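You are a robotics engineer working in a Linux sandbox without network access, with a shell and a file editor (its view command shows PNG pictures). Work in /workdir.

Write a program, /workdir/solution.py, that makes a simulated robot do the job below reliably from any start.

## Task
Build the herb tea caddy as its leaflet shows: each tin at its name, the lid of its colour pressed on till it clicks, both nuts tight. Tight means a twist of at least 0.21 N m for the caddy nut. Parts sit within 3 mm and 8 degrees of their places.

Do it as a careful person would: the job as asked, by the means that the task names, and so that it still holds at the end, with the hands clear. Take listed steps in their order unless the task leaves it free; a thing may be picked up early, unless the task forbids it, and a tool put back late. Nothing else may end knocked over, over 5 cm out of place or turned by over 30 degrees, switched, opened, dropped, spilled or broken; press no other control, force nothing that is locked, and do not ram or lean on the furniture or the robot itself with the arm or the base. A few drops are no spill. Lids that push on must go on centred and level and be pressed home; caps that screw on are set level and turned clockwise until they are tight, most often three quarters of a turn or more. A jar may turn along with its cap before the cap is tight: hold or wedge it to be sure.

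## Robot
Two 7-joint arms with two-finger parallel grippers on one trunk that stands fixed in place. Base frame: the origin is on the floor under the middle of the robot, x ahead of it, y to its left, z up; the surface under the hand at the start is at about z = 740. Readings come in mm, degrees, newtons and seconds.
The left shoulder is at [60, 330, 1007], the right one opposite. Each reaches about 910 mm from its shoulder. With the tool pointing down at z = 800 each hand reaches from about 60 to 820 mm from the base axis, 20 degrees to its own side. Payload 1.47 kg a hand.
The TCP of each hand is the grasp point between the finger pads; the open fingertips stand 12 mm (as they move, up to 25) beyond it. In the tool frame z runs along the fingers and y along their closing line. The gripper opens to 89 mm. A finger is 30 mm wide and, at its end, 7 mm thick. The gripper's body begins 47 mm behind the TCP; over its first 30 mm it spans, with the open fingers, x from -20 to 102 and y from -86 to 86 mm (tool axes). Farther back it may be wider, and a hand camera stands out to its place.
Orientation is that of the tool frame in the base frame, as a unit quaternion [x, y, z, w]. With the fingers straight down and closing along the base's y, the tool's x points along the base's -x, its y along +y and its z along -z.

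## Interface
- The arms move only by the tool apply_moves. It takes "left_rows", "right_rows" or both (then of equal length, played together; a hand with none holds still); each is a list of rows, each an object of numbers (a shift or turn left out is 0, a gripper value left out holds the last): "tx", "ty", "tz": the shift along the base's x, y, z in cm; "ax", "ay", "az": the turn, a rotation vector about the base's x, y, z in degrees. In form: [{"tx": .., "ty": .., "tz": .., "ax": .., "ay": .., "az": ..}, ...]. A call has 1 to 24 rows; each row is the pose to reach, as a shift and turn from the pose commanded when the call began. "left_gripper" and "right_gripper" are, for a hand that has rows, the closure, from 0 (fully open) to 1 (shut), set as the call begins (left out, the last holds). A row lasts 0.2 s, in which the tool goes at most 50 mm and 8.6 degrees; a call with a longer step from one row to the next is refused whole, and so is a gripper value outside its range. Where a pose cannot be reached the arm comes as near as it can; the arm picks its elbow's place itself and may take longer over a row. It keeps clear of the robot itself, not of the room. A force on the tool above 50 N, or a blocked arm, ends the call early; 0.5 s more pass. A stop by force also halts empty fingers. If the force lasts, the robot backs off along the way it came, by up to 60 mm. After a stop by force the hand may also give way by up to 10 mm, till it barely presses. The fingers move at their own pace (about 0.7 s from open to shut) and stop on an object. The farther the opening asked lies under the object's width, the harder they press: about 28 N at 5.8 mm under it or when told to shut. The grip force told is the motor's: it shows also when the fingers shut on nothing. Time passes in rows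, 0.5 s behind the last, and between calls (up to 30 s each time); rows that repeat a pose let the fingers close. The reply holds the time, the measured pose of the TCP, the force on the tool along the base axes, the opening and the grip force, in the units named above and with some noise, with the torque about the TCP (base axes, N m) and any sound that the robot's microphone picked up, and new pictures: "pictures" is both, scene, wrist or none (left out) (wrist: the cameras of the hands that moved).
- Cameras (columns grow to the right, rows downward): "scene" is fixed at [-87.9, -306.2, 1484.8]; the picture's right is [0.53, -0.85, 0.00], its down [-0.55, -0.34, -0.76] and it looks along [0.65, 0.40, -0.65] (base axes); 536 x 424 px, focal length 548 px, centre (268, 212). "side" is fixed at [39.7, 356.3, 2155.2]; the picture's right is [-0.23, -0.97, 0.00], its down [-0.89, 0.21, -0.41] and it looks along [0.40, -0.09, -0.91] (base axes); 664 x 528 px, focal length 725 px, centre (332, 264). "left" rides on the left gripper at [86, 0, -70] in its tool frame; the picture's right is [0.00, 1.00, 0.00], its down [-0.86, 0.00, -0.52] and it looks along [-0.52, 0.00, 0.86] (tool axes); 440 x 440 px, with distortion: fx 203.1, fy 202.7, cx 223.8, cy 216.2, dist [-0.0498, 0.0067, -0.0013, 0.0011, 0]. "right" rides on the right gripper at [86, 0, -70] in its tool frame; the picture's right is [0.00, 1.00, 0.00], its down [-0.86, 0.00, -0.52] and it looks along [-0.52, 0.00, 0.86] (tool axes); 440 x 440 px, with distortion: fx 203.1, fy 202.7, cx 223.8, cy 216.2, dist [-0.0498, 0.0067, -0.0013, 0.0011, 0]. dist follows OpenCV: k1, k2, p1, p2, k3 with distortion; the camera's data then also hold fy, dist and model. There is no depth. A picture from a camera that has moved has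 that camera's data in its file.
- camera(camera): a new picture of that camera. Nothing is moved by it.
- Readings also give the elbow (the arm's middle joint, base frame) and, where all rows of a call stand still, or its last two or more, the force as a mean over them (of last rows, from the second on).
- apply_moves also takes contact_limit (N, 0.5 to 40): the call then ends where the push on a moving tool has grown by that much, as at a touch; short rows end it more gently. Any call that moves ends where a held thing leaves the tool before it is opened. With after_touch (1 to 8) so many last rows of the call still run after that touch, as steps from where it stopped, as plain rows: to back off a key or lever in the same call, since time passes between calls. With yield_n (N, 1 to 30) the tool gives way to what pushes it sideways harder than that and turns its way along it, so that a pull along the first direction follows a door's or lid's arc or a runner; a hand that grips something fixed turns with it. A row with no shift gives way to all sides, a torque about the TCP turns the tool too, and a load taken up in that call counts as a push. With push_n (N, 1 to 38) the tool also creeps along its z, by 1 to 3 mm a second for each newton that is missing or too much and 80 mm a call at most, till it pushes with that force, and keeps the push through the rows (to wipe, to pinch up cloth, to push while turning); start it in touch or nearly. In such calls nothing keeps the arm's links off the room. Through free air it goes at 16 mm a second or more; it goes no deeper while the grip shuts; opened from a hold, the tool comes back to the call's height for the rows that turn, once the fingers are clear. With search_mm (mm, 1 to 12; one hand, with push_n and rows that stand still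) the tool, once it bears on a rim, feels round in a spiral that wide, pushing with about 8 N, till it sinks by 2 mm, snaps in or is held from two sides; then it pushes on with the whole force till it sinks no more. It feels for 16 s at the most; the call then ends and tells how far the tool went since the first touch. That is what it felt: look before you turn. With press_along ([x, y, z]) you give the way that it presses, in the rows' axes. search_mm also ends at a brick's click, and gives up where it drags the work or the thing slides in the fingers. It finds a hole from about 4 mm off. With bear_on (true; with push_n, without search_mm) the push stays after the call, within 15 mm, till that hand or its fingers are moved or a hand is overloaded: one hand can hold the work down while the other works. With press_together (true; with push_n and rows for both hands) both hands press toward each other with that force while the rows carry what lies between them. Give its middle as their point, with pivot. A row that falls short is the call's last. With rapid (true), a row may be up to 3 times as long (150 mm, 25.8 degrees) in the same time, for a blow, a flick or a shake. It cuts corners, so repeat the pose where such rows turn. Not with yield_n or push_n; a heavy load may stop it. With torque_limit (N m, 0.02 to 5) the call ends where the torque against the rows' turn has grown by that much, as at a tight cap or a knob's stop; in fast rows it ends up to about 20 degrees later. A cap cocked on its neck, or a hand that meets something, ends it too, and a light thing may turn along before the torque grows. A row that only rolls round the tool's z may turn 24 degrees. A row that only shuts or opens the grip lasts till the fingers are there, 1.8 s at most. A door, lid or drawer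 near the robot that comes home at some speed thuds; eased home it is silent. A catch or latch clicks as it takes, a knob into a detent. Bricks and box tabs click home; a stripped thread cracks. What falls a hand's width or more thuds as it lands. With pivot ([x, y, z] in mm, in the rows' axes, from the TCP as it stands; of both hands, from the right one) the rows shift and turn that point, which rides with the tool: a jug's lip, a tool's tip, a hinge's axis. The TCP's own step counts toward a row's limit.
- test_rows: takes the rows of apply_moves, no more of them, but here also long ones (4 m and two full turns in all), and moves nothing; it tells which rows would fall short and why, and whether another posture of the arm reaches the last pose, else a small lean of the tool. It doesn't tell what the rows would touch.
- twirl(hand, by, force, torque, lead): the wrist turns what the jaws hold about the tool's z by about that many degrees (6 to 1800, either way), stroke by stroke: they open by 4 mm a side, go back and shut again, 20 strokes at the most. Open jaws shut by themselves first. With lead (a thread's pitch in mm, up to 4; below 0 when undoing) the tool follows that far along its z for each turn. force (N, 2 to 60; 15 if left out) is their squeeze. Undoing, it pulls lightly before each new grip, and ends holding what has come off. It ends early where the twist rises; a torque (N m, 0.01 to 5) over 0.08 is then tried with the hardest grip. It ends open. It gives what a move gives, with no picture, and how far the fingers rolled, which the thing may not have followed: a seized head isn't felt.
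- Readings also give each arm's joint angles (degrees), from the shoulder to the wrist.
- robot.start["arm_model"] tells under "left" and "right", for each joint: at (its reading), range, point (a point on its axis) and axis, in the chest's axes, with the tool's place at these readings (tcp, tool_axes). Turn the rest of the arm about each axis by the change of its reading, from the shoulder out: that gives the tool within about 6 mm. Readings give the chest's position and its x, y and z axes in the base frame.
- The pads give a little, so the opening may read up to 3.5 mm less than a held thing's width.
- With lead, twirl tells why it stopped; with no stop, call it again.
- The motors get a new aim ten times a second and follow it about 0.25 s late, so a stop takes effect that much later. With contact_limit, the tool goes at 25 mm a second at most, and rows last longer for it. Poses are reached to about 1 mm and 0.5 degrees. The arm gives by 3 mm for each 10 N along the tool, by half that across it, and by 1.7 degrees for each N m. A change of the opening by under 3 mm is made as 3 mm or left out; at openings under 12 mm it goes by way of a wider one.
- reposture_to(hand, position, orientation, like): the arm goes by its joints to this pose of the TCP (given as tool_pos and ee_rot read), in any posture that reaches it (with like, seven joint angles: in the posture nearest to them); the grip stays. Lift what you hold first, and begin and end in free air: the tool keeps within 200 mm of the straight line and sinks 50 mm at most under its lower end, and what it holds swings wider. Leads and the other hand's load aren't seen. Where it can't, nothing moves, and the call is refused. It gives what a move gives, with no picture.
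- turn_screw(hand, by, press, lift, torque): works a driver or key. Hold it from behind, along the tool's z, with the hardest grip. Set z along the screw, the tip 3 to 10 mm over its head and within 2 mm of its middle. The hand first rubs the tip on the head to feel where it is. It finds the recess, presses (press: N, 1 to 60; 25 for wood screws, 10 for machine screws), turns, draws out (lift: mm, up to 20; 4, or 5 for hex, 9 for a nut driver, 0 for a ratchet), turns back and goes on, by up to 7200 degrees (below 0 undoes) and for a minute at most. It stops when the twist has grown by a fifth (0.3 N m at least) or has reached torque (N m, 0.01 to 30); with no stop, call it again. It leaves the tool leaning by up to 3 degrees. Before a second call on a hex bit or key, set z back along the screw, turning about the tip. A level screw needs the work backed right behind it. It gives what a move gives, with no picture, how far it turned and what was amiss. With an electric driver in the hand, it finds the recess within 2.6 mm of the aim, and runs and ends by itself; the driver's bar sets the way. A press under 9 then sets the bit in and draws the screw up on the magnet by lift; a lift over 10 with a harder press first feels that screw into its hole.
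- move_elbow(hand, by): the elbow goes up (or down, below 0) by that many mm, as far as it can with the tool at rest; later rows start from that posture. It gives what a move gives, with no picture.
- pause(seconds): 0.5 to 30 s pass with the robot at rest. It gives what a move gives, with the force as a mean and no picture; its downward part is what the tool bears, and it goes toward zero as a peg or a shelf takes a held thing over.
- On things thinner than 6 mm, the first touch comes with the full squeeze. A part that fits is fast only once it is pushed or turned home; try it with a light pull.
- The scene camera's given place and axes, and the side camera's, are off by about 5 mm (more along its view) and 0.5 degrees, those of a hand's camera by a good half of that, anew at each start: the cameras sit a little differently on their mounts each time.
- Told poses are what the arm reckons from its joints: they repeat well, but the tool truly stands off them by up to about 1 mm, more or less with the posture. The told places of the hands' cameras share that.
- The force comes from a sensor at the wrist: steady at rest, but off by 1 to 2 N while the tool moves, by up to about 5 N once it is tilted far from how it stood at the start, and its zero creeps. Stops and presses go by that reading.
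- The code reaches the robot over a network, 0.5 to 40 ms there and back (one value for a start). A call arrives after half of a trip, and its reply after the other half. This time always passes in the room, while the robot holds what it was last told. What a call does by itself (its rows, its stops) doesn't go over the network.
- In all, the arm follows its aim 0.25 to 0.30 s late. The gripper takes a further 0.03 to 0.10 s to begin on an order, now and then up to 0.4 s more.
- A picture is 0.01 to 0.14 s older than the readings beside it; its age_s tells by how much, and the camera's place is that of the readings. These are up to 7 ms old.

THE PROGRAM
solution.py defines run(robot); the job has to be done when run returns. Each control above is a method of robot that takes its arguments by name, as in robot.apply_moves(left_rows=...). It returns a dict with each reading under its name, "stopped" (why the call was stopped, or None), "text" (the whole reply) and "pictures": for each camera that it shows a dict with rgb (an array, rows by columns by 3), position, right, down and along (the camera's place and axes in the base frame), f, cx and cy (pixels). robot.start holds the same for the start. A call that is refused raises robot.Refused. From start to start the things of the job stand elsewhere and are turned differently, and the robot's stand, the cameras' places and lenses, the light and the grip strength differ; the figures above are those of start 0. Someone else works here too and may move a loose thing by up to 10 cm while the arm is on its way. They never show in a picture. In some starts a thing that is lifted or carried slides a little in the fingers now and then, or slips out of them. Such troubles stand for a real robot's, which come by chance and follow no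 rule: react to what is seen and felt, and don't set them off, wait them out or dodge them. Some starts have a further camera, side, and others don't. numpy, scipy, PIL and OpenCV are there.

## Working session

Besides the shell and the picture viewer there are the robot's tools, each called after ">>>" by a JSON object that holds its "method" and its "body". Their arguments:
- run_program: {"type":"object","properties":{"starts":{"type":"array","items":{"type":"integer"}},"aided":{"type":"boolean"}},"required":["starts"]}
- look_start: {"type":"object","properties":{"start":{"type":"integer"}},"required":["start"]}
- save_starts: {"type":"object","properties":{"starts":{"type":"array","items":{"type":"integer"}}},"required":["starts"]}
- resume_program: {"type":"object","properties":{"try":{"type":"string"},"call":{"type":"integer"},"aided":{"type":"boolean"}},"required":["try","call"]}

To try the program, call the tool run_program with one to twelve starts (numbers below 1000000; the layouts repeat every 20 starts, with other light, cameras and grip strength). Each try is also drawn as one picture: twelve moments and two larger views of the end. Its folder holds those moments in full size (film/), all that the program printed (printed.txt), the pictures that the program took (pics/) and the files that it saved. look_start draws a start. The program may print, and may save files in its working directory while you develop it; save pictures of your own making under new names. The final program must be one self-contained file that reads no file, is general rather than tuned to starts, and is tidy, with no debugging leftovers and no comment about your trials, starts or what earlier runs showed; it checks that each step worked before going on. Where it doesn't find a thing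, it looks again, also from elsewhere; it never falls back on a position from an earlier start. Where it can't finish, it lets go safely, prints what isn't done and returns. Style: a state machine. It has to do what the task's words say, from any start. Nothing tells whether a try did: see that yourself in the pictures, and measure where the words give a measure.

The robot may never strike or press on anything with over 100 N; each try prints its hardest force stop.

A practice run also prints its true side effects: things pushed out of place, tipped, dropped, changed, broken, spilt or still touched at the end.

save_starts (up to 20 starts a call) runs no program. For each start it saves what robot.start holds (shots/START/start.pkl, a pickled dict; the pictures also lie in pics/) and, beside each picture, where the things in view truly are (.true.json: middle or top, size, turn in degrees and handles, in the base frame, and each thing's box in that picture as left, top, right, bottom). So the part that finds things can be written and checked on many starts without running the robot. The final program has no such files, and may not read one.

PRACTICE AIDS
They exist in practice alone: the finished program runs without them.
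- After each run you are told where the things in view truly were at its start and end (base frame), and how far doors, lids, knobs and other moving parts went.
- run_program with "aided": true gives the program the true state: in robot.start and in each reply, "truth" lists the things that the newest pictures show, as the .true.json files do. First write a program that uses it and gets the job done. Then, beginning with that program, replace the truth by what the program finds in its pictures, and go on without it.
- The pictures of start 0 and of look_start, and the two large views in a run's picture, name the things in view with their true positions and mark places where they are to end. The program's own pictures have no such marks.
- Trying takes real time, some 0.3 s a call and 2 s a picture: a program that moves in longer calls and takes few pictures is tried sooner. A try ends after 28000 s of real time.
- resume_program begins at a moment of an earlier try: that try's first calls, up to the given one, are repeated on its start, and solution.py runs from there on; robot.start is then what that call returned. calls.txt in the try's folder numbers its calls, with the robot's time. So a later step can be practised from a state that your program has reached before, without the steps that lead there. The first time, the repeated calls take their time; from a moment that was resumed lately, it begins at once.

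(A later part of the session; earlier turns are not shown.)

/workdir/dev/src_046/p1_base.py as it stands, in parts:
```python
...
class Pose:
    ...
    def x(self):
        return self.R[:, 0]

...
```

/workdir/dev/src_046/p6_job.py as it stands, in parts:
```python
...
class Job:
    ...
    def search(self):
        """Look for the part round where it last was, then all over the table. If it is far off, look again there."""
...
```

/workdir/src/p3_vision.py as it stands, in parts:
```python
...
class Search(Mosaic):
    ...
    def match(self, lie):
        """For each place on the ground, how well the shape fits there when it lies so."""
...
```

```bash
cd /workdir; cat > dev/nuts.py <<'E'
import sys,re,glob
for f in sorted(glob.glob('/workdir/runs/%s*/printed.txt'%sys.argv[1])):
    L=open(f,errors='ignore').read().split('\n'); cur=None
    for l in L:
        if l.startswith('  TIGHTEN'): cur=[]
        elif cur is not None and re.match(r'  [A-Z_]+:|  !!',l):
            k=next((i for i,x in enumerate(cur) if x[0] in 'HWw' or float(x)>0.16),len(cur))
            print(f.split('/')[-2],'free strokes',k,' '.join(cur[max(0,k-2):]), l[:12].strip()); cur=None
        elif cur is not None and 'torque_limit' in l:
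            T=re.search(r' T(-?[\d.]+)',l).group(1); cur.append('H' if 'stopped' in l else T)
        elif cur is not None and "'by': 20" in l:
            cur.append('W' if 'rose' in l else 'w')
E
python dev/nuts.py 046; python dev/nuts.py 043
```

```text
046_start160 free strokes 41 -0.04 0.09 H W RELEASE: f
046_start160 free strokes 39 -0.06 0.00 0.31 w 0.23 w H w H W RELEASE: s
046_start161 free strokes 39 0.06 0.05 H w H w H w 0.37 w H RELEASE: f
046_start161 free strokes 39 0.01 0.05 0.21 W RELEASE: s
046_start162 free strokes 40 -0.01 0.01 H W RELEASE: f
046_start162 free strokes 39 0.03 0.01 0.25 W RELEASE: s
046_start163 free strokes 39 -0.03 0.02 H w H w H w 0.20 w 0.24 w 0.22 w 0.26 w H RELEASE: f
046_start163 free strokes 39 0.03 0.02 0.36 w 0.29 w H w H w H RELEASE: s
046_start164 free strokes 39 0.01 0.02 H W RELEASE: f
046_start164 free strokes 39 0.03 -0.02 H w 0.25 w 0.25 w 0.24 w 0.21 w 0.31 W RELEASE: s
046_start165 free strokes 39 0.04 0.03 H W RELEASE: f
046_start165 free strokes 39 0.03 0.01 H w H w 0.21 w H w 0.21 w 0.25 w H RELEASE: s
046_start166 free strokes 39 0.02 -0.01 0.25 W RELEASE: f
046_start166 free strokes 39 0.03 0.04 0.32 W RELEASE: s
046_start167 free strokes 42 0.12 0.14 W RELEASE: f
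046_start167 free strokes 39 0.01 -0.04 H W RELEASE: s
043_start148 free strokes 39 0.03 -0.01 H W RELEASE: f
043_start148 free strokes 39 0.02 0.02 H w H w H w 0.32 w 0.36 w H RELEASE: s
043_start149 free strokes 40 0.03 -0.09 H W RELEASE: f
043_start149 free strokes 39 0.01 0.01 0.35 w 0.29 w 0.34 W RELEASE: s
043_start151 free strokes 39 0.06 0.03 H w H w H W RELEASE: f
043_start151 free strokes 39 0.06 0.02 H W RELEASE: s
043_start154 free strokes 39 -0.02 0.03 H w 0.33 W RELEASE: f
043_start154 free strokes 39 0.00 0.04 0.27 W RELEASE: s
043_start155 free strokes 39 -0.04 -0.05 H W RELEASE: f
043_start155 free strokes 40 0.01 0.00 H W RELEASE: s
043_start157 free strokes 39 0.04 0.04 H w H w H w H RELEASE: f
043_start157 free strokes 39 0.03 0.00 H W RELEASE: s
043_start158 free strokes 39 0.03 -0.02 H w H W RELEASE: f
043_start158 free strokes 39 0.03 0.02 H w H w H W RELEASE: s
043_start159 free strokes 13 0.01 -0.01 H w 0.01 0.02 -0.01 -0.01 0.01 0.00 0.02 -0.01 0.00 0.01 0.01 0.03 -0.02 0.02 0.00 0.02 0.02 0.01 0.02 -0.01 -0.02 0.02 -0.03 0.01 -0.02 H w H w H w H RELEASE: f
043_start159 free strokes 39 0.00 0.01 0.33 w H w H w 0.28 W RELEASE: s
```

```bash
cd /workdir; for s in 160 166 167; do echo == $s; grep -a "find green tin\|find purple tin" runs/046_start$s/printed.txt | cut -c1-120;  grep -a -B9 -A3 "TROUBLE" runs/046_start$s/printed.txt | grep -av "#" | cut -c1-170; done; grep -a -c "crack" runs/046*/printed.txt
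```

```text
== 160
    find green tin e0.81 c0.88 [775.9 -91.1 804.6|2.8/13.3] 2s
    find purple tin e0.78 c0.77 [622.9 -100.5 809.9|0.4/0.3] 2s
    find green tin e0.82 c0.70 [637.3 133.5 799.9|-20.8/0.4] 37s
    refit green tin v35(1) ok e0.43 c0.99 d[ 0.5 -1.3 -0. ] r[-0.  0. -0.] -> [552.9 84.9 800.0|-135.0/0.0]
  CHOOSE: green tin  (call 136, pic 35, clock 268, cpu 78)
  LOCATE: green tin  (call 136, pic 35, clock 268, cpu 78)
    plan green tin left tool [552.9 84.9 804.2|-30.0/0.0] tw176 slack167 pitch0 gap66 spot None 0.1s
    refit green tin v36(1) FAIL e0.09 c0.00 d[0. 0. 0.] r[0. 0. 0.] -> [552.9 84.9 800.0|-135.0/0.0]
  !!TROUBLE it is not where it was
green tin: it is not where it was
  RECOVER: green tin  (call 141, pic 36, clock 278, cpu 78)
== 166
    find green tin e0.71 c0.70 [833.6 -58.8 801.4|-0.0/1.7] 2s
    find purple tin e0.70 c0.75 [663.0 -109.7 809.6|0.0/0.1] 2s
    find green tin e0.81 c0.77 [460.7 79.3 798.9|-9.1/0.4] 36s
    refit green tin v39(1) ok e0.42 c0.18 d[ 4.1  5.5 -0. ] r[ 0. -0.  0.] -> [501.8 72.8 800.0|-135.0/0.0]
  CHOOSE: green tin  (call 163, pic 39, clock 323, cpu 90)
  LOCATE: green tin  (call 163, pic 39, clock 323, cpu 90)
    plan green tin left tool [501.8 72.8 804.2|-75.0/0.0] tw135 slack207 pitch0 gap66 spot None 0.1s
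    refit green tin v40(1) FAIL e0.13 c0.27 d[0. 0. 0.] r[0. 0. 0.] -> [501.8 72.8 800.0|-135.0/0.0]
  !!TROUBLE it is not where it was
green tin: it is not where it was
  RECOVER: green tin  (call 168, pic 40, clock 335, cpu 91)
== 167
    find green tin e0.72 c0.74 [817.6 3.9 801.2|0.1/1.1] 2s
    find purple tin e0.77 c0.70 [672.6 0.6 810.0|-0.6/0.3] 2s
    find purple tin e0.79 c0.75 [728.5 14.6 809.1|20.2/0.0] 18s
    refit box v58(1) ok e0.88 c0.86 d[-0.  0. -0.] r[-0.  0. -0.] -> [622.7 293.1 789.7|-89.0/0.0]
    refit orange tin v58(1) ok e0.79 c0.57 d[ 1.1  0.3 -0.1] r[-0.  -0.1  0. ] -> [595.3 232.9 812.6|-179.1/0.1]
  CHOOSE: orange tin  (call 237, pic 58, clock 450, cpu 90)
  LOCATE: purple tin  (call 237, pic 58, clock 450, cpu 90)
    plan purple tin left tool [672.6 0.5 814.2|-30.6/0.3] tw178 slack21 pitch0 gap66 spot None 0.2s
    refit purple tin v59(15) FAIL e0.02 c0.00 d[0. 0. 0.] r[0. 0. 0.] -> [672.6 0.6 810.0|-0.6/0.3]
    refit purple tin v59(1) FAIL e0.02 c0.00 d[0. 0. 0.] r[0. 0. 0.] -> [672.6 0.6 809.1|-0.6/0.3]
  !!TROUBLE it is not where it was
purple tin: it is not where it was
  RECOVER: purple tin  (call 239, pic 59, clock 453, cpu 91)
runs/046_start160/printed.txt:0
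runs/046_start161/printed.txt:0
runs/046_start162/printed.txt:0
runs/046_start163/printed.txt:0
runs/046_start164/printed.txt:0
runs/046_start165/printed.txt:0
runs/046_start166/printed.txt:0
runs/046_start167/printed.txt:0
```

>>> {"method": "run_program", "body": {"starts": [168,169,170,171,172,173,174,175]}}

```text
start 168: the program ran to its end; ended at 1559 s after 838 calls; force stops 0; side effects: none; picture: runs/047_start168/film.png
truly, at the start (base frame, mm): herb caddy box middle [557.0, 171.0, 774.0], turned -20.0 degrees; long divider middle [540.0, 460.0, 767.0], turned -90.0 degrees; cross divider middle [620.0, 532.0, 767.0], turned -90.0 degrees; cross divider middle [620.0, 388.0, 767.0], turned -90.0 degrees; chamomile tin middle [705.0, -232.0, 779.0], turned -90.0 degrees; mint tin middle [794.0, -174.0, 763.0], turned -99.0 degrees; horchata tin middle [691.0, -47.0, 779.0], turned 18.0 degrees; aniseed tin middle [611.0, -262.0, 779.0], turned 170.0 degrees; guayusa tin middle [617.0, -187.0, 779.0], turned -173.0 degrees; verbena tin middle [623.0, -68.0, 779.0], turned -90.0 degrees; caddy handle middle [703.0, 546.0, 786.0], turned 91.0 degrees; yellow tin lid middle [445.0, -288.0, 753.0], turned -1.0 degrees; green tin lid middle [465.0, -150.0, 756.0], turned -90.0 degrees; pink tin lid middle [465.0, -68.0, 756.0], turned -90.0 degrees; blue tin lid middle [543.0, -232.0, 756.0], turned -90.0 degrees; purple tin lid middle [543.0, -150.0, 756.0], turned -90.0 degrees
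truly, at the end (base frame, mm): herb caddy box middle [557.0, 173.0, 774.0], turned -20.0 degrees; long divider middle [557.0, 172.0, 770.0], turned 160.0 degrees; cross divider middle [529.0, 182.0, 770.0], turned -110.0 degrees; cross divider middle [585.0, 162.0, 770.0], turned -110.0 degrees; chamomile tin middle [510.0, 221.0, 782.0], turned -64.0 degrees; mint tin middle [568.0, 201.0, 782.0], turned 25.0 degrees; horchata tin middle [624.0, 180.0, 782.0], turned 55.0 degrees; aniseed tin middle [491.0, 164.0, 782.0], turned -105.0 degrees; guayusa tin middle [547.0, 144.0, 782.0], turned 151.0 degrees; verbena tin middle [605.0, 123.0, 782.0], turned -171.0 degrees; caddy handle middle [556.0, 172.0, 831.0], turned -20.0 degrees; yellow tin lid middle [510.0, 221.0, 811.0], turned 131.0 degrees; green tin lid middle [568.0, 201.0, 811.0], turned -95.0 degrees; pink tin lid middle [624.0, 180.0, 811.0], turned -76.0 degrees; blue tin lid middle [491.0, 164.0, 811.0], turned 26.0 degrees; purple tin lid middle [547.0, 144.0, 811.0], turned -64.0 degrees
                                                                                                                                                                                                                                                                                                                                                                                                                                                                                                                                                                                                                                                                                                                                                                                                                                                                                                                                                                                                                                                                                                                                                                                                                                                                                                                                                                         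                                                                                                                                                                                                                                                                                                                                                                                                                                                                                                                                                                                                                                                                                                                                                                                                                                                                                                                                                      
J [173.3  75.8 148.7 160.1  99.8 105.8 158.1] rss 419 MB
SUMMARY calls 838 pics 139 clock 1559 cpu 184 searches 2; skipped None; miss None; not done []; troubles ['second cross divider/insert: it does not go in', 'pink tin/aim: the pink tin left the fingers']

start 169: the program ran to its end; ended at 1473 s after 842 calls; force stops 0; side effects: none; picture: runs/047_start169/film.png
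truly, at the start (base frame, mm): herb caddy box middle [624.0, 82.0, 774.0], turned -23.0 degrees; long divider middle [590.0, 410.0, 767.0], turned -90.0 degrees; cross divider middle [670.0, 482.0, 767.0], turned -90.0 degrees; cross divider middle [670.0, 338.0, 767.0], turned -90.0 degrees; chamomile tin middle [758.0, -288.0, 779.0], turned -88.0 degrees; mint tin middle [785.0, -213.0, 779.0], turned -2.0 degrees; horchata tin middle [752.0, -124.0, 779.0], turned -88.0 degrees; aniseed tin middle [676.0, -291.0, 779.0], turned -88.0 degrees; guayusa tin middle [673.0, -209.0, 779.0], turned -88.0 degrees; verbena tin middle [669.0, -100.0, 779.0], turned -116.0 degrees; caddy handle middle [768.0, 356.0, 786.0], turned -97.0 degrees; yellow tin lid middle [542.0, -277.0, 756.0], turned 3.0 degrees; green tin lid middle [515.0, -215.0, 756.0], turned -88.0 degrees; pink tin lid middle [512.0, -133.0, 756.0], turned -88.0 degrees; blue tin lid middle [645.0, -394.0, 747.0], turned -70.0 degrees; purple tin lid middle [593.0, -212.0, 756.0], turned -88.0 degrees
truly, at the end (base frame, mm): herb caddy box middle [586.0, 99.0, 774.0], turned -23.0 degrees; long divider middle [586.0, 100.0, 770.0], turned 157.0 degrees; cross divider middle [614.0, 88.0, 770.0], turned 67.0 degrees; cross divider middle [559.0, 111.0, 770.0], turned 67.0 degrees; chamomile tin middle [542.0, 151.0, 782.0], turned -51.0 degrees; mint tin middle [597.0, 127.0, 782.0], turned 5.0 degrees; horchata tin middle [654.0, 103.0, 782.0], turned -80.0 degrees; aniseed tin middle [519.0, 95.0, 782.0], turned -97.0 degrees; guayusa tin middle [574.0, 71.0, 782.0], turned -112.0 degrees; verbena tin middle [630.0, 48.0, 782.0], turned -48.0 degrees; caddy handle middle [585.0, 100.0, 831.0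], turned 157.0 degrees; yellow tin lid middle [542.0, 151.0, 811.0], turned 56.0 degrees; green tin lid middle [597.0, 127.0, 811.0], turned -81.0 degrees; pink tin lid middle [654.0, 103.0, 811.0], turned -156.0 degrees; blue tin lid middle [519.0, 95.0, 811.0], turned -20.0 degrees; purple tin lid middle [574.0, 71.0, 811.0], turned -5.0 degrees
                                                                                                                                                                                                                                                                                                                                                                                                                                                                                                                                                                                                                                                                                                                                                                                                                                                                                                                                                                                                                                                                                                                                                                                                                                                                                                                                                                                                                                                                                                                                                                                                                                                                                                                                                                                                                                                                                                                                                                                                                                                                                                                                 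                                                                                                                                                                                                                                               
J [ 51.1  63.2  35.9 160.8  29.5  87.6 109.9] rss 407 MB
SUMMARY calls 842 pics 140 clock 1473 cpu 112 searches 1; skipped None; miss None; not done []; troubles ['blue lid/pick: it is not between the fingers']

start 170: the program ran to its end; ended at 1396 s after 763 calls; force stops 0; side effects: none; picture: runs/047_start170/film.png
truly, at the start (base frame, mm): herb caddy box middle [630.0, 233.0, 774.0], turned -27.0 degrees; long divider middle [596.0, 572.0, 767.0], turned -89.0 degrees; cross divider middle [675.0, 645.0, 767.0], turned -89.0 degrees; cross divider middle [677.0, 501.0, 767.0], turned -89.0 degrees; chamomile tin middle [776.0, -143.0, 779.0], turned -13.0 degrees; mint tin middle [736.0, -57.0, 779.0], turned 173.0 degrees; horchata tin middle [755.0, 32.0, 779.0], turned -90.0 degrees; aniseed tin middle [673.0, -132.0, 779.0], turned -90.0 degrees; guayusa tin middle [659.0, -43.0, 779.0], turned 167.0 degrees; verbena tin middle [687.0, 44.0, 779.0], turned 116.0 degrees; caddy handle middle [770.0, 646.0, 786.0], turned 114.0 degrees; yellow tin lid middle [499.0, -165.0, 756.0], turned 156.0 degrees; green tin lid middle [515.0, -50.0, 756.0], turned -90.0 degrees; pink tin lid middle [515.0, 32.0, 756.0], turned -90.0 degrees; blue tin lid middle [570.0, -211.0, 747.0], turned 178.0 degrees; purple tin lid middle [593.0, -50.0, 756.0], turned -90.0 degrees
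truly, at the end (base frame, mm): herb caddy box middle [630.0, 234.0, 774.0], turned -27.0 degrees; long divider middle [630.0, 234.0, 770.0], turned 153.0 degrees; cross divider middle [604.0, 248.0, 770.0], turned -117.0 degrees; cross divider middle [658.0, 221.0, 770.0], turned -117.0 degrees; chamomile tin middle [590.0, 288.0, 782.0], turned 21.0 degrees; mint tin middle [644.0, 261.0, 782.0], turned 162.0 degrees; horchata tin middle [699.0, 233.0, 782.0], turned -102.0 degrees; aniseed tin middle [563.0, 235.0, 782.0], turned -26.0 degrees; guayusa tin middle [617.0, 208.0, 782.0], turned -145.0 degrees; verbena tin middle [671.0, 180.0, 782.0], turned -150.0 degrees; caddy handle middle [629.0, 234.0, 831.0], turned -27.0 degrees; yellow tin lid middle [590.0, 288.0, 811.0], turned 135.0 degrees; green tin lid middle [644.0, 261.0, 811.0], turned -87.0 degrees; pink tin lid middle [699.0, 233.0, 811.0], turned -59.0 degrees; blue tin lid middle [563.0, 235.0, 811.0], turned -89.0 degrees; purple tin lid middle [617.0, 208.0, 811.0], turned -60.0 degrees
                                                                                                                                                                                                                                                                                                                                                                                                                                                                                                                                                                                                                                                                                                                                                                                                                                                                                                                                                                                                                                                                                                                                                                                                                                                                                                                                                                      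                                                                                                                                                                                                                                                                                                                                                                                                                                                                                                                                                                                                                                                                                                                                                                                                                                                                                                         
J [ 44.8  68.8  33.9 161.7  23.3  87.8 117.4] rss 395 MB
SUMMARY calls 763 pics 131 clock 1396 cpu 166 searches 2; skipped None; miss None; not done []; troubles ['green tin/set_down: the left arm fell short', 'green tin/set_down: the left arm fell short', 'yellow lid/aim: the yellow lid left the fingers']

start 171: the program ran to its end; ended at 1657 s after 730 calls; force stops 0; side effects: caddy tin3 on the floor; picture: runs/047_start171/film.png
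truly, at the start (base frame, mm): herb caddy box middle [609.0, 261.0, 774.0], turned -167.0 degrees; long divider middle [582.0, 571.0, 767.0], turned -92.0 degrees; cross divider middle [664.0, 640.0, 767.0], turned -92.0 degrees; cross divider middle [659.0, 496.0, 767.0], turned -92.0 degrees; chamomile tin middle [793.0, -147.0, 779.0], turned 19.0 degrees; mint tin middle [787.0, -31.0, 779.0], turned -61.0 degrees; horchata tin middle [743.0, 40.0, 779.0], turned 14.0 degrees; aniseed tin middle [679.0, -241.0, 763.0], turned 179.0 degrees; guayusa tin middle [676.0, -52.0, 779.0], turned -89.0 degrees; verbena tin middle [675.0, 30.0, 779.0], turned -89.0 degrees; caddy handle middle [725.0, 590.0, 790.0], turned -99.0 degrees; yellow tin lid middle [520.0, -192.0, 754.0], turned 177.0 degrees; green tin lid middle [518.0, -55.0, 756.0], turned -89.0 degrees; pink tin lid middle [517.0, 27.0, 756.0], turned -89.0 degrees; blue tin lid middle [596.0, -182.0, 756.0], turned -104.0 degrees; purple tin lid middle [596.0, -53.0, 756.0], turned -89.0 degrees
truly, at the end (base frame, mm): herb caddy box middle [609.0, 261.0, 774.0], turned -167.0 degrees; long divider middle [609.0, 261.0, 770.0], turned -167.0 degrees; cross divider middle [580.0, 254.0, 770.0], turned 103.0 degrees; cross divider middle [638.0, 268.0, 770.0], turned 103.0 degrees; chamomile tin middle [673.0, 246.0, 782.0], turned 122.0 degrees; mint tin middle [616.0, 232.0, 782.0], turned -18.0 degrees; horchata tin middle [558.0, 218.0, 782.0], turned 13.0 degrees; aniseed tin middle [319.0, 179.0, 23.0], turned -58.0 degrees; guayusa tin middle [603.0, 291.0, 782.0], turned -91.0 degrees; verbena tin middle [544.0, 275.0, 782.0], turned -136.0 degrees; caddy handle middle [725.0, 590.0,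 790.0], turned -99.0 degrees; yellow tin lid middle [520.0, -192.0, 754.0], turned 177.0 degrees; green tin lid middle [518.0, -55.0, 756.0], turned -89.0 degrees; pink tin lid middle [514.0, 22.0, 756.0], turned -88.0 degrees; blue tin lid middle [596.0, -182.0, 756.0], turned -104.0 degrees; purple tin lid middle [596.0, -53.0, 756.0], turned -89.0 degrees
                                                                                                                                                                                                                                                                                                                                                                                                                                                                                                                                                                                                                                                                                                                                                                                                                                                                                                                                                                                                                                                                                                                                                                                                                                                                                                                                                                                                                                                                                                                                                                                                                                                                                                                                                                                                                                                                                                                                                                            
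J [156.   69.4 165.5 161.8 138.1  94.2 132.1] rss 767 MB
SUMMARY calls 730 pics 235 clock 1657 cpu 1205 searches 10; skipped None; miss None; not done ['blue tin', 'pink lid', 'green lid']; troubles ['blue tin/lift: the blue tin left the fingers', 'blue tin/locate: it does not show clearly', 'blue tin/pick: the fingers shut to 0 mm', 'blue tin/locate: it is not where it was', 'blue tin/pick: the fingers shut to 0 mm', 'blue tin/pick: the fingers shut to 0 mm', 'blue tin/pick: the fingers shut to 0 mm', 'blue tin/pick: the fingers shut to 0 mm', 'blue tin/pick: it is not between the fingers']

start 172: the program ran to its end; ended at 1357 s after 764 calls; force stops 0; side effects: none; picture: runs/047_start172/film.png
truly, at the start (base frame, mm): herb caddy box middle [634.0, 218.0, 774.0], turned 153.0 degrees; long divider middle [583.0, 515.0, 767.0], turned -92.0 degrees; cross divider middle [666.0, 584.0, 767.0], turned -92.0 degrees; cross divider middle [661.0, 440.0, 767.0], turned -92.0 degrees; chamomile tin middle [824.0, -181.0, 770.0], turned 65.0 degrees; mint tin middle [819.0, -101.0, 773.0], turned -126.0 degrees; horchata tin middle [743.0, -12.0, 779.0], turned -85.0 degrees; aniseed tin middle [676.0, -182.0, 779.0], turned -85.0 degrees; guayusa tin middle [669.0, -101.0, 779.0], turned -85.0 degrees; verbena tin middle [661.0, -19.0, 779.0], turned -85.0 degrees; caddy handle middle [751.0, 551.0, 790.0], turned -97.0 degrees; yellow tin lid middle [529.0, -238.0, 756.0], turned 100.0 degrees; green tin lid middle [511.0, -115.0, 756.0], turned -85.0 degrees; pink tin lid middle [516.0, -3.0, 756.0], turned -160.0 degrees; blue tin lid middle [596.0, -189.0, 756.0], turned -85.0 degrees; purple tin lid middle [589.0, -108.0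, 756.0], turned -85.0 degrees
truly, at the end (base frame, mm): herb caddy box middle [627.0, 220.0, 774.0], turned 152.0 degrees; long divider middle [627.0, 220.0, 770.0], turned 152.0 degrees; cross divider middle [601.0, 234.0, 770.0], turned -118.0 degrees; cross divider middle [654.0, 206.0, 770.0], turned -118.0 degrees; chamomile tin middle [666.0, 166.0, 782.0], turned 97.0 degrees; mint tin middle [613.0, 193.0, 782.0], turned -91.0 degrees; horchata tin middle [560.0, 222.0, 782.0], turned -84.0 degrees; aniseed tin middle [694.0, 219.0, 782.0], turned -6.0 degrees; guayusa tin middle [641.0, 247.0, 782.0], turned -127.0 degrees; verbena tin middle [588.0, 274.0, 782.0], turned 7.0 degrees; caddy handle middle [628.0, 220.0, 831.0], turned 153.0 degrees; yellow tin lid middle [666.0, 166.0, 811.0], turned 73.0 degrees; green tin lid middle [613.0, 193.0, 811.0], turned -98.0 degrees; pink tin lid middle [560.0, 222.0, 811.0], turned -142.0 degrees; blue tin lid middle [694.0, 219.0, 811.0], turned 98.0 degrees; purple tin lid middle [641.0, 247.0, 811.0], turned -128.0 degrees
                                                                                                                                                                                                                                                                                                                                                                                                                                                                                                                                                                                                                                                                                                                                                                                                                                                                                                                                                                                                                                                                                                                                                                                                                                                                                                                                            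                                                                                                                                                                                                                                                                                                                                                                                                                                                                                                                                                                                                                                                                                                                                                                                                                                                                                                                                                                                                                                                                                
J [ 62.8  69.6  57.6 162.4  41.3  95.1 124. ] rss 399 MB
SUMMARY calls 764 pics 124 clock 1357 cpu 105 searches 0; skipped None; miss None; not done []; troubles None

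start 173: the program ran to its end; ended at 1409 s after 735 calls; force stops 0; side effects: none; picture: runs/047_start173/film.png
truly, at the start (base frame, mm): herb caddy box middle [635.0, 193.0, 774.0], turned 12.0 degrees; long divider middle [585.0, 519.0, 767.0], turned -88.0 degrees; cross divider middle [663.0, 593.0, 767.0], turned -88.0 degrees; cross divider middle [668.0, 449.0, 767.0], turned -88.0 degrees; chamomile tin middle [785.0, -194.0, 779.0], turned 102.0 degrees; mint tin middle [767.0, -75.0, 779.0], turned 26.0 degrees; horchata tin middle [760.0, 12.0, 779.0], turned 142.0 degrees; aniseed tin middle [673.0, -182.0, 779.0], turned -90.0 degrees; guayusa tin middle [673.0, -100.0, 779.0], turned -90.0 degrees; verbena tin middle [673.0, -18.0, 779.0], turned -90.0 degrees; caddy handle middle [781.0, 591.0, 786.0], turned -49.0 degrees; yellow tin lid middle [548.0, -208.0, 756.0], turned 46.0 degrees; green tin lid middle [515.0, -100.0, 756.0], turned -90.0 degrees; pink tin lid middle [515.0, -18.0, 756.0], turned -90.0 degrees; blue tin lid middle [631.0, -260.0, 747.0], turned 178.0 degrees; purple tin lid middle [593.0, -100.0, 756.0], turned -90.0 degrees
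truly, at the end (base frame, mm): herb caddy box middle [627.0, 194.0, 774.0], turned 13.0 degrees; long divider middle [628.0, 194.0, 770.0], turned -167.0 degrees; cross divider middle [657.0, 200.0, 770.0], turned 103.0 degrees; cross divider middle [598.0, 187.0, 770.0], turned 102.0 degrees; chamomile tin middle [563.0, 210.0, 782.0], turned -43.0 degrees; mint tin middle [621.0, 223.0, 782.0], turned 68.0 degrees; horchata tin middle [680.0, 237.0, 782.0], turned 151.0 degrees; aniseed tin middle [576.0, 151.0, 782.0], turned 30.0 degrees; guayusa tin middle [634.0, 165.0, 782.0], turned -5.0 degrees; verbena tin middle [692.0, 178.0, 782.0], turned -139.0 degrees; caddy handle middle [823.0, 641.0, 753.0], turned -46.0 degrees; yellow tin lid middle [563.0, 210.0, 811.0], turned -2.0 degrees; green tin lid middle [621.0, 223.0, 811.0], turned -32.0 degrees; pink tin lid middle [680.0, 237.0, 811.0], turned -121.0 degrees; blue tin lid middle [576.0, 151.0, 811.0], turned 69.0 degrees; purple tin lid middle [634.0, 165.0, 811.0], turned 44.0 degrees
                                                                                                                                                                                                                                                                                                                                                                                                                                                                                                                                                                                                                                                                                                                                                                                                                                                                                                                                                                                                                                                                                                                                                                                                                                                                                                                                                                              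                                                                                                                                                                                                                                                                                                                                                                                                                                                                                           
J [174.8  78.  149.7 161.3 113.6  93.3 123.8] rss 438 MB
SUMMARY calls 735 pics 176 clock 1409 cpu 214 searches 15; skipped None; miss None; not done ['handle', 'first nut', 'second nut']; troubles ['yellow tin/lift: the yellow tin left the fingers', 'blue tin/locate: it is not where it was', 'handle/lift: the handle left the fingers', 'handle/locate: there is no way to take it', 'handle/locate: there is no way to take it', 'handle/locate: there is no way to take it', 'handle/locate: there is no way to take it', 'handle/locate: there is no way to take it', 'handle/locate: there is no way to take it', 'handle/locate: there is no way to take it', 'handle/locate: there is no way to take it']

start 174: the program ran to its end; ended at 1339 s after 757 calls; force stops 0; side effects: none; picture: runs/047_start174/film.png
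truly, at the start (base frame, mm): herb caddy box middle [518.0, 206.0, 774.0], turned 93.0 degrees; long divider middle [540.0, 510.0, 767.0], turned -90.0 degrees; cross divider middle [620.0, 582.0, 767.0], turned -90.0 degrees; cross divider middle [620.0, 438.0, 767.0], turned -90.0 degrees; chamomile tin middle [861.0, -132.0, 770.0], turned 57.0 degrees; mint tin middle [780.0, -124.0, 770.0], turned -164.0 degrees; horchata tin middle [705.0, -18.0, 779.0], turned -90.0 degrees; aniseed tin middle [636.0, -275.0, 763.0], turned -180.0 degrees; guayusa tin middle [623.0, -100.0, 779.0], turned -90.0 degrees; verbena tin middle [623.0, -18.0, 779.0], turned -90.0 degrees; caddy handle middle [705.0, 510.0, 790.0], turned -90.0 degrees; yellow tin lid middle [491.0, -250.0, 752.0], turned -6.0 degrees; green tin lid middle [465.0, -100.0, 756.0], turned -90.0 degrees; pink tin lid middle [462.0, 3.0, 756.0], turned 176.0 degrees; blue tin lid middle [588.0, -170.0, 756.0], turned 175.0 degrees; purple tin lid middle [543.0, -100.0, 756.0], turned -90.0 degrees
truly, at the end (base frame, mm): herb caddy box middle [516.0, 205.0, 774.0], turned 94.0 degrees; long divider middle [517.0, 205.0, 770.0], turned 94.0 degrees; cross divider middle [515.0, 235.0, 770.0], turned -176.0 degrees; cross divider middle [518.0, 175.0, 770.0], turned -176.0 degrees; chamomile tin middle [491.0, 143.0, 782.0], turned 30.0 degrees; mint tin middle [486.0, 203.0, 782.0], turned 156.0 degrees; horchata tin middle [483.0, 263.0, 782.0], turned -102.0 degrees; aniseed tin middle [551.0, 147.0, 782.0], turned 11.0 degrees; guayusa tin middle [547.0, 208.0, 782.0], turned 3.0 degrees; verbena tin middle [543.0, 266.0, 782.0], turned -56.0 degrees; caddy handle middle [517.0, 205.0,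 831.0], turned 94.0 degrees; yellow tin lid middle [491.0, 143.0, 811.0], turned -1.0 degrees; green tin lid middle [486.0, 203.0, 811.0], turned -116.0 degrees; pink tin lid middle [483.0, 263.0, 811.0], turned -137.0 degrees; blue tin lid middle [551.0, 147.0, 811.0], turned -32.0 degrees; purple tin lid middle [547.0, 208.0, 811.0], turned 34.0 degrees
                                                                                                                                                                                                                                                                                                                                                                                                                                                                                                                                                                                                                                                                                                                                                                                                                                                                                                                                                                                                                                                                                                                                                                                                                                                                                                                                                                                                                                                                                                                                                                                                                                                                                                                                                                                                                                                                                                                                                                                                                                                                                                                         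                                                                                                                                                                                                                                                                                                   
J [118.4  68.9 114.3 161.8 147.4  87.4 139.5] rss 402 MB
SUMMARY calls 757 pics 127 clock 1339 cpu 102 searches 0; skipped None; miss None; not done []; troubles None

start 175: the program ran to its end; ended at 1488 s after 808 calls; force stops 0; side effects: none; picture: runs/047_start175/film.png
truly, at the start (base frame, mm): herb caddy box middle [559.0, 102.0, 774.0], turned 74.0 degrees; long divider middle [540.0, 410.0, 767.0], turned -90.0 degrees; cross divider middle [620.0, 482.0, 767.0], turned -90.0 degrees; cross divider middle [620.0, 338.0, 767.0], turned -90.0 degrees; chamomile tin middle [704.0, -280.0, 779.0], turned -90.0 degrees; mint tin middle [704.0, -198.0, 779.0], turned -90.0 degrees; horchata tin middle [703.0, -116.0, 779.0], turned -90.0 degrees; aniseed tin middle [622.0, -281.0, 779.0], turned -90.0 degrees; guayusa tin middle [622.0, -199.0, 779.0], turned -90.0 degrees; verbena tin middle [621.0, -117.0, 779.0], turned -90.0 degrees; caddy handle middle [715.0, 514.0, 786.0], turned -109.0 degrees; yellow tin lid middle [448.0, -347.0, 752.0], turned 61.0 degrees; green tin lid middle [464.0, -199.0, 756.0], turned -90.0 degrees; pink tin lid middle [464.0, -117.0, 756.0], turned -90.0 degrees; blue tin lid middle [552.0, -355.0, 747.0], turned 111.0 degrees; purple tin lid middle [542.0, -199.0, 756.0], turned -90.0 degrees
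truly, at the end (base frame, mm): herb caddy box middle [557.0, 102.0, 774.0], turned 75.0 degrees; long divider middle [557.0, 101.0, 770.0], turned 75.0 degrees; cross divider middle [549.0, 73.0, 770.0], turned 165.0 degrees; cross divider middle [565.0, 131.0, 770.0], turned 165.0 degrees; chamomile tin middle [513.0, 52.0, 782.0], turned -118.0 degrees; mint tin middle [528.0, 110.0, 782.0], turned -133.0 degrees; horchata tin middle [544.0, 167.0, 782.0], turned -74.0 degrees; aniseed tin middle [571.0, 36.0, 782.0], turned -5.0 degrees; guayusa tin middle [586.0, 94.0, 782.0], turned -119.0 degrees; verbena tin middle [603.0, 152.0, 782.0], turned -70.0 degrees; caddy handle middle [557.0, 102.0, 831.0], turned 75.0 degrees; yellow tin lid middle [513.0, 52.0, 811.0], turned 167.0 degrees; green tin lid middle [528.0, 110.0, 811.0], turned -180.0 degrees; pink tin lid middle [544.0, 167.0, 811.0], turned -150.0 degrees; blue tin lid middle [571.0, 36.0, 811.0], turned -39.0 degrees; purple tin lid middle [586.0, 94.0, 811.0], turned -60.0 degrees
                                                                                                                                                                                                                                                                                                                                                                                                                                                                                                                                                                                                                                                                                                                                                                                                                                                                                                                                                                                                                                                                                                                                                                                                                                                                                                                                                                                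                                                                                                                                                                                                                                                                                                                                                                                                                                                                                                                                                                                                                                                                                                                                                                                                                                                                                                                                                    
J [ 53.2  67.6  44.7 162.3  24.2  86.9 114. ] rss 407 MB
SUMMARY calls 808 pics 136 clock 1488 cpu 188 searches 2; skipped None; miss None; not done []; troubles ['orange tin/locate: it is not where it was', 'blue tin/aim: the blue tin left the fingers']
```

```bash
cd /workdir; grep -a -n "LOCATE: blue tin" runs/047_start171/printed.txt | head -3; awk '/LOCATE: blue tin/{c++} c>=1' runs/047_start171/printed.txt | head -90 | cut -c1-210
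```

```text
404:  LOCATE: blue tin  (call 247, pic 58, clock 440, cpu 88)
435:  LOCATE: blue tin  (call 269, pic 63, clock 477, cpu 89)
502:  LOCATE: blue tin  (call 346, pic 93, clock 661, cpu 350)
  LOCATE: blue tin  (call 247, pic 58, clock 440, cpu 88)
    plan blue tin right tool [678.0 -253.9 774.8|-91.4/41.4] tw82 slack98 pitch48 gap66 spot [565.0 110.8 800.0|-135.0/0.0] 0.9s
      #248 l n12  -> [299.4 519.7 1060.1|38.2/0.4] F[-0.4, -0.5, 0.0] T-0.01 g88.3/0 
      #249 r n0 {'hand': 'right', 'by': 300} -> [300.0 -519.8 1059.7|-38.2/0.0] F[0.0, -0.2, 0.2] T0.00 g65.6/0 right hand out of reach, approached as far as the arm can: row 1
      #250 r n0 {'hand': 'right', 'position': [580.0, -329.8, 1007.0], 'like': [0, 20, 0, 95, 0, 65, 0], 'orientation': [1.0, -6.123233995736766e-17, 0.0, 0.0]} -> [580.4 -328.7 1007.2|0.2/0.3] F[0.4, 0.5, -0.1
      #251 r n6 {'right_gripper': 0.0} -> [677.7 -242.6 882.7|-0.5/0.4] F[0.3, -0.3, 0.5] T0.01 g88.3/0 
      #253 r n19 {'right_gripper': 0.26} -> [677.1 -300.8 827.6|-91.7/41.2] F[-0.1, 0.7, 0.0] T-0.01 g65.6/0 
    refit blue tin v60(16) ok e0.58 c0.85 d[-0.2  0.1  0.8] r[-0.3  0.  -0.1] -> [677.4 -271.8 764.5|-92.0/89.1]
    refit blue tin v60(1) ok e0.67 c0.85 d[0.3 3.3 0. ] r[ 0.  -0.  -0.2] -> [677.6 -268.5 764.0|-92.0/89.1]
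    flip? blue tin as is e0.67 c0.85 flipped e0.56 c0.15 
  PICK: blue tin  (call 254, pic 60, clock 453, cpu 89)
      #255 r n4  -> [676.5 -277.6 804.8|-91.7/41.1] F[-0.2, 0.6, 0.1] T-0.02 g65.6/0 
      #256 r n11 {'contact_limit': 4} -> [678.6 -251.0 775.3|-91.7/41.2] F[-0.4, 1.0, 0.0] T-0.03 g65.6/0 
    refit blue tin v61(1) ok e0.61 c0.91 d[0.1 1.2 0. ] r[0. 0. 3.] -> [677.7 -267.3 764.0|-92.0/89.1]
      #258 r n1 {'contact_limit': 4} -> [677.1 -249.6 775.3|-91.7/41.2] F[-0.1, 0.9, -0.1] T0.00 g65.6/0 
      #259 r n2 {'right_gripper': 1.0} -> [677.1 -249.7 775.4|-91.7/41.2] F[0.3, 0.7, -0.1] T0.03 g45.6/27 
  LIFT: blue tin  (call 259, pic 61, clock 460, cpu 89)
      #260 r n2  -> [677.1 -249.8 779.9|-91.7/41.1] F[0.0, 0.8, -0.4] T0.00 g45.6/28 
      #261 r n7  -> [677.1 -249.9 845.6|-91.7/41.1] F[-0.7, 1.0, -0.7] T-0.07 g45.6/28 
  CARRY: blue tin  (call 261, pic 61, clock 462, cpu 89)
  AIM: blue tin  (call 261, pic 61, clock 462, cpu 89)
      #262 r n22  -> [567.5 69.6 886.7|25.8/46.5] F[-0.5, 1.7, -1.2] T-0.16 g45.6/28 
      #263 r n5  -> [556.5 102.6 852.4|44.7/47.8] F[0.0, 1.1, -0.5] T-0.09 g45.6/27 
    refit blue tin v62(1) ok e0.82 c1.00 d[-0.5  0.5  0.5] r[-0.  2. -0.] -> [565.2 110.5 869.2|-135.0/1.9]
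  SET_DOWN: blue tin  (call 264, pic 62, clock 469, cpu 89)
      #265 r n3  -> [556.4 102.3 808.3|44.7/46.2] F[-0.4, 0.7, -1.0] T-0.07 g45.6/28 
      #266 r n15 {'contact_limit': 3} -> [555.9 102.5 781.8|44.7/46.3] F[0.1, 0.7, -0.4] T-0.08 g45.6/27 stopped in row 13 (right hand): TOUCH
      #267 r n2 {'right_gripper': 0.26} -> [556.0 102.6 781.9|44.9/45.8] F[-0.2, 1.1, -0.4] T-0.10 g66.4/0 
      #268 r n7  -> [520.8 66.4 830.7|44.9/45.8] F[-0.2, 0.8, -0.5] T-0.07 g66.4/0 
    refit blue tin v63(1) ok e0.60 c0.68 d[-2.3 -1.  -0. ] r[0. 0. 0.] -> [562.7 109.8 800.0|-135.0/0.0]
  CHOOSE: blue tin  (call 269, pic 63, clock 477, cpu 89)
  LOCATE: blue tin  (call 269, pic 63, clock 477, cpu 89)
    plan blue tin left tool [562.7 109.8 804.2|-30.0/0.0] tw174 slack169 pitch0 gap66 spot None 0.2s
      #270 r n21  -> [300.2 -520.6 1060.0|-38.5/0.2] F[0.1, 0.3, 0.1] T0.01 g66.4/0 
      #271 l n0 {'hand': 'left', 'by': 300} -> [299.9 520.0 1059.7|38.2/0.4] F[-0.4, 0.1, -0.2] T-0.02 g88.3/0 left hand out of reach, approached as far as the arm can: row 1
      #272 l n0 {'hand': 'left', 'position': [580.0, 330.2, 1007.0], 'like': [0, 20, 0, 95, 0, 65, 0], 'orientation': [1.0, -6.123233995736766e-17, 0.0, 0.0]} -> [579.7 329.5 1006.5|0.0/0.3] F[-0.5, 0.4, -0.1] 
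      #273 l n8 {'left_gripper': 0.26} -> [562.9 110.5 874.6|-30.0/0.2] F[-0.3, 0.0, 0.0] T0.00 g65.6/0 
    refit blue tin v64(1) ok e0.78 c0.78 d[-0.1  0.3 -0. ] r[-0. -0. -0.] -> [562.7 110.1 800.0|-135.0/0.0]
  PICK: blue tin  (call 274, pic 64, clock 487, cpu 90)
      #275 l n4  -> [563.0 110.4 844.6|-29.9/0.3] F[-0.3, -0.2, 0.1] T0.00 g65.6/0 
      #276 l n11 {'contact_limit': 4} -> [562.7 110.5 804.1|-29.9/0.3] F[-0.4, -0.4, 0.0] T-0.01 g65.6/0 
    refit blue tin v65(1) ok e0.67 c0.75 d[-0.5 -0.3  0. ] r[ 0. -0.  0.] -> [562.1 109.8 800.0|-135.0/0.0]
      #278 l n2 {'left_gripper': 1.0} -> [562.8 110.5 804.3|-29.9/0.2] F[-0.2, -0.1, 0.2] T-0.01 g45.6/28 
  LIFT: blue tin  (call 278, pic 65, clock 492, cpu 90)
      #279 l n2  -> [562.6 110.6 809.6|-29.9/0.2] F[-0.4, 0.0, -0.4] T-0.01 g45.6/28 
      #280 l n7  -> [562.8 110.4 874.1|-29.9/0.2] F[-0.4, 0.1, -0.1] T-0.01 g0.0/19 stopped in row 7 (left hand): the held thing left the tool; the commanded pose is now the measured one
  !!TROUBLE the blue tin left the fingers
blue tin: the blue tin left the fingers
  RECOVER: blue tin  (call 280, pic 65, clock 495, cpu 90)
      #281 l n2 {'left_gripper': 0.91} -> [562.8 110.3 873.8|-29.9/0.2] F[-0.3, -0.2, 0.0] T-0.01 g8.1/0 heard: thud, thud
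      #282 l n2  -> [562.6 110.5 885.5|-29.9/0.2] F[-0.5, -0.3, 0.1] T0.00 g8.1/0 
  SEARCH: blue tin  (call 282, pic 65, clock 497, cpu 90)
      #283 l n16 {'left_gripper': 0.0} -> [528.4 74.3 959.7|-133.5/0.3] F[-0.4, -0.1, 0.0] T0.00 g88.3/0 
      #285 l n17 {'left_gripper': 0.0} -> [608.1 89.9 960.0|-23.7/0.2] F[-0.6, -0.2, 0.1] T0.00 g88.3/0 
      #287 l n17 {'left_gripper': 0.0} -> [565.6 160.7 960.4|86.2/0.3] F[-0.3, -0.3, -0.1] T0.00 g88.3/0 
    refit box v68(3) ok e0.91 c0.88 d[-0.  -0.5 -0. ] r[-0.  -0.  -0.1] -> [608.8 260.6 789.7|-166.7/0.0]
    find blue tin NONE 24s
    find pink lid e0.95 c1.00 [514.4 21.4 763.7|33.8/1.7] 10s
    find blue tin NONE 23s
      #289 l n13  -> [299.6 519.9 1060.0|38.5/0.2] F[0.0, 0.1, 0.3] T-0.01 g88.3/0 
      #290 r n15 {'right_gripper': 0.0} -> [438.7 -49.9 983.5|36.3/30.8] F[0.2, 0.7, -0.2] T-0.04 g88.8/0 
      #292 r n6 {'right_gripper': 0.0} -> [625.8 -64.2 1034.0|25.2/30.8] F[0.1, 0.8, -0.1] T-0.07 g88.8/0 
      #294 r n5 {'right_gripper': 0.0} -> [524.4 -170.5 983.7|18.7/31.2] F[0.1, 0.3, -0.3] T-0.02 g88.8/0 
      #296 r n5 {'right_gripper': 0.0} -> [643.4 -253.2 1013.6|7.4/31.2] F[0.3, 0.5, 0.2] T-0.04 g88.8/0 
      #298 r n7 {'right_gripper': 0.0} -> [432.9 -300.7 982.9|4.2/31.1] F[0.4, 0.0, -0.2] T0.00 g88.8/0 
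      #300 r n9  -> [300.3 -519.8 1060.2|-38.5/0.0] F[0.3, -0.4, 0.4] T0.00 g88.8/0 
      #301 l n6 {'left_gripper': 0.0} -> [465.4 535.4 984.6|26.6/30.8] F[-0.5, -0.4, 0.2] T0.01 g88.3/0 
      #303 l n6 {'left_gripper': 0.0} -> [624.0 548.8 1015.1|21.3/31.0] F[-0.4, -0.3, -0.1] T0.00 g88.3/0 
      #305 l n6 {'left_gripper': 0.0} -> [502.8 397.5 1005.1|8.2/31.1] F[-0.2, 0.0, -0.5] T-0.01 g88.3/0 
      #307 l n6 {'left_gripper': 0.0} -> [603.4 267.2 1035.1|-6.6/30.9] F[-0.6, -0.2, 0.0] T0.01 g88.3/0 
      #309 l n6 {'left_gripper': 0.0} -> [444.5 223.3 984.0|-16.1/31.3] F[-0.4, -0.3, -0.3] T0.02 g88.3/0 
      #311 l n6 {'left_gripper': 0.0} -> [528.0 80.0 1014.8|-28.7/31.3] F[-0.4, -0.3, 0.0] T0.02 g88.3/0 
    find blue tin e0.35 c0.71 [597.4 -186.0 820.9|133.7/4.9] 99s
  SEARCH: blue tin  (call 312, pic 79, clock 566, cpu 246)
      #313 l n14  -> [299.4 520.1 1060.2|38.2/0.1] F[-0.4, -0.2, -0.1] T-0.01 g88.3/0 
      #314 r n0 {'hand': 'right', 'by': 300} -> [299.7 -519.8 1060.3|-38.4/0.2] F[0.2, -0.1, 0.5] T0.00 g88.8/0 right hand out of reach, approached as far as the arm can: row 1
      #315 r n0 {'hand': 'right', 'position': [580.0, -329.8, 1007.0], 'like': [0, 20, 0, 95, 0, 65, 0], 'orientation': [1.0, -6.123233995736766e-17, 0.0, 0.0]} -> [580.3 -329.9 1007.5|0.0/0.3] F[0.2, -0.7, 0.4
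      #316 r n15 {'right_gripper': 0.0} -> [591.9 -233.6 959.4|-94.6/0.5] F[0.3, -0.3, 0.1] T0.01 g88.8/0 
      #318 r n17 {'right_gripper': 0.0} -> [644.7 -170.3 959.6|15.2/0.1] F[0.0, -0.4, 0.2] T0.00 g88.8/0 
      #320 r n17 {'right_gripper': 0.0} -> [567.6 -142.5 959.4|125.1/0.1] F[0.1, -0.2, 0.1] T0.00 g88.8/0 
    refit box v82(3) FAIL e0.00 c0.00 d[0. 0. 0.] r[0. 0. 0.] -> [608.8 260.6 789.7|-166.7/0.0]
    find blue tin NONE 8s
    find blue tin NONE 9s
      #322 r n22  -> [318.3 -493.2 1052.7|-25.0/0.4] F[0.1, -0.2, -0.2] T0.00 g88.8/0 
      #323 r n3  -> [299.8 -520.1 1060.5|-38.1/0.3] F[0.0, 0.0, 0.1] T0.00 g88.8/0 
      #324 r n15 {'right_gripper': 0.0} -> [439.0 -49.9 983.5|36.0/30.7] F[-0.3, 0.4, 0.0] T-0.05 g88.8/0 
      #326 r n6 {'right_gripper': 0.0} -> [625.6 -63.9 1033.6|24.9/30.9] F[0.2, 0.9, -0.4] T-0.06 g88.8/0 
      #328 r n5 {'right_gripper': 0.0} -> [524.7 -170.3 984.3|19.2/31.4] F[0.0, 0.8, -0.3] T-0.06 g88.8/0 
      #330 r n5 {'right_gripper': 0.0} -> [643.8 -253.3 1013.8|7.3/31.0] F[-0.3, 0.4, 0.0] T-0.04 g88.8/0 
      #332 r n7 {'right_gripper': 0.0} -> [432.7 -300.6 983.3|3.9/31.0] F[-0.4, 0.3, -0.1] T-0.03 g88.8/0 
```

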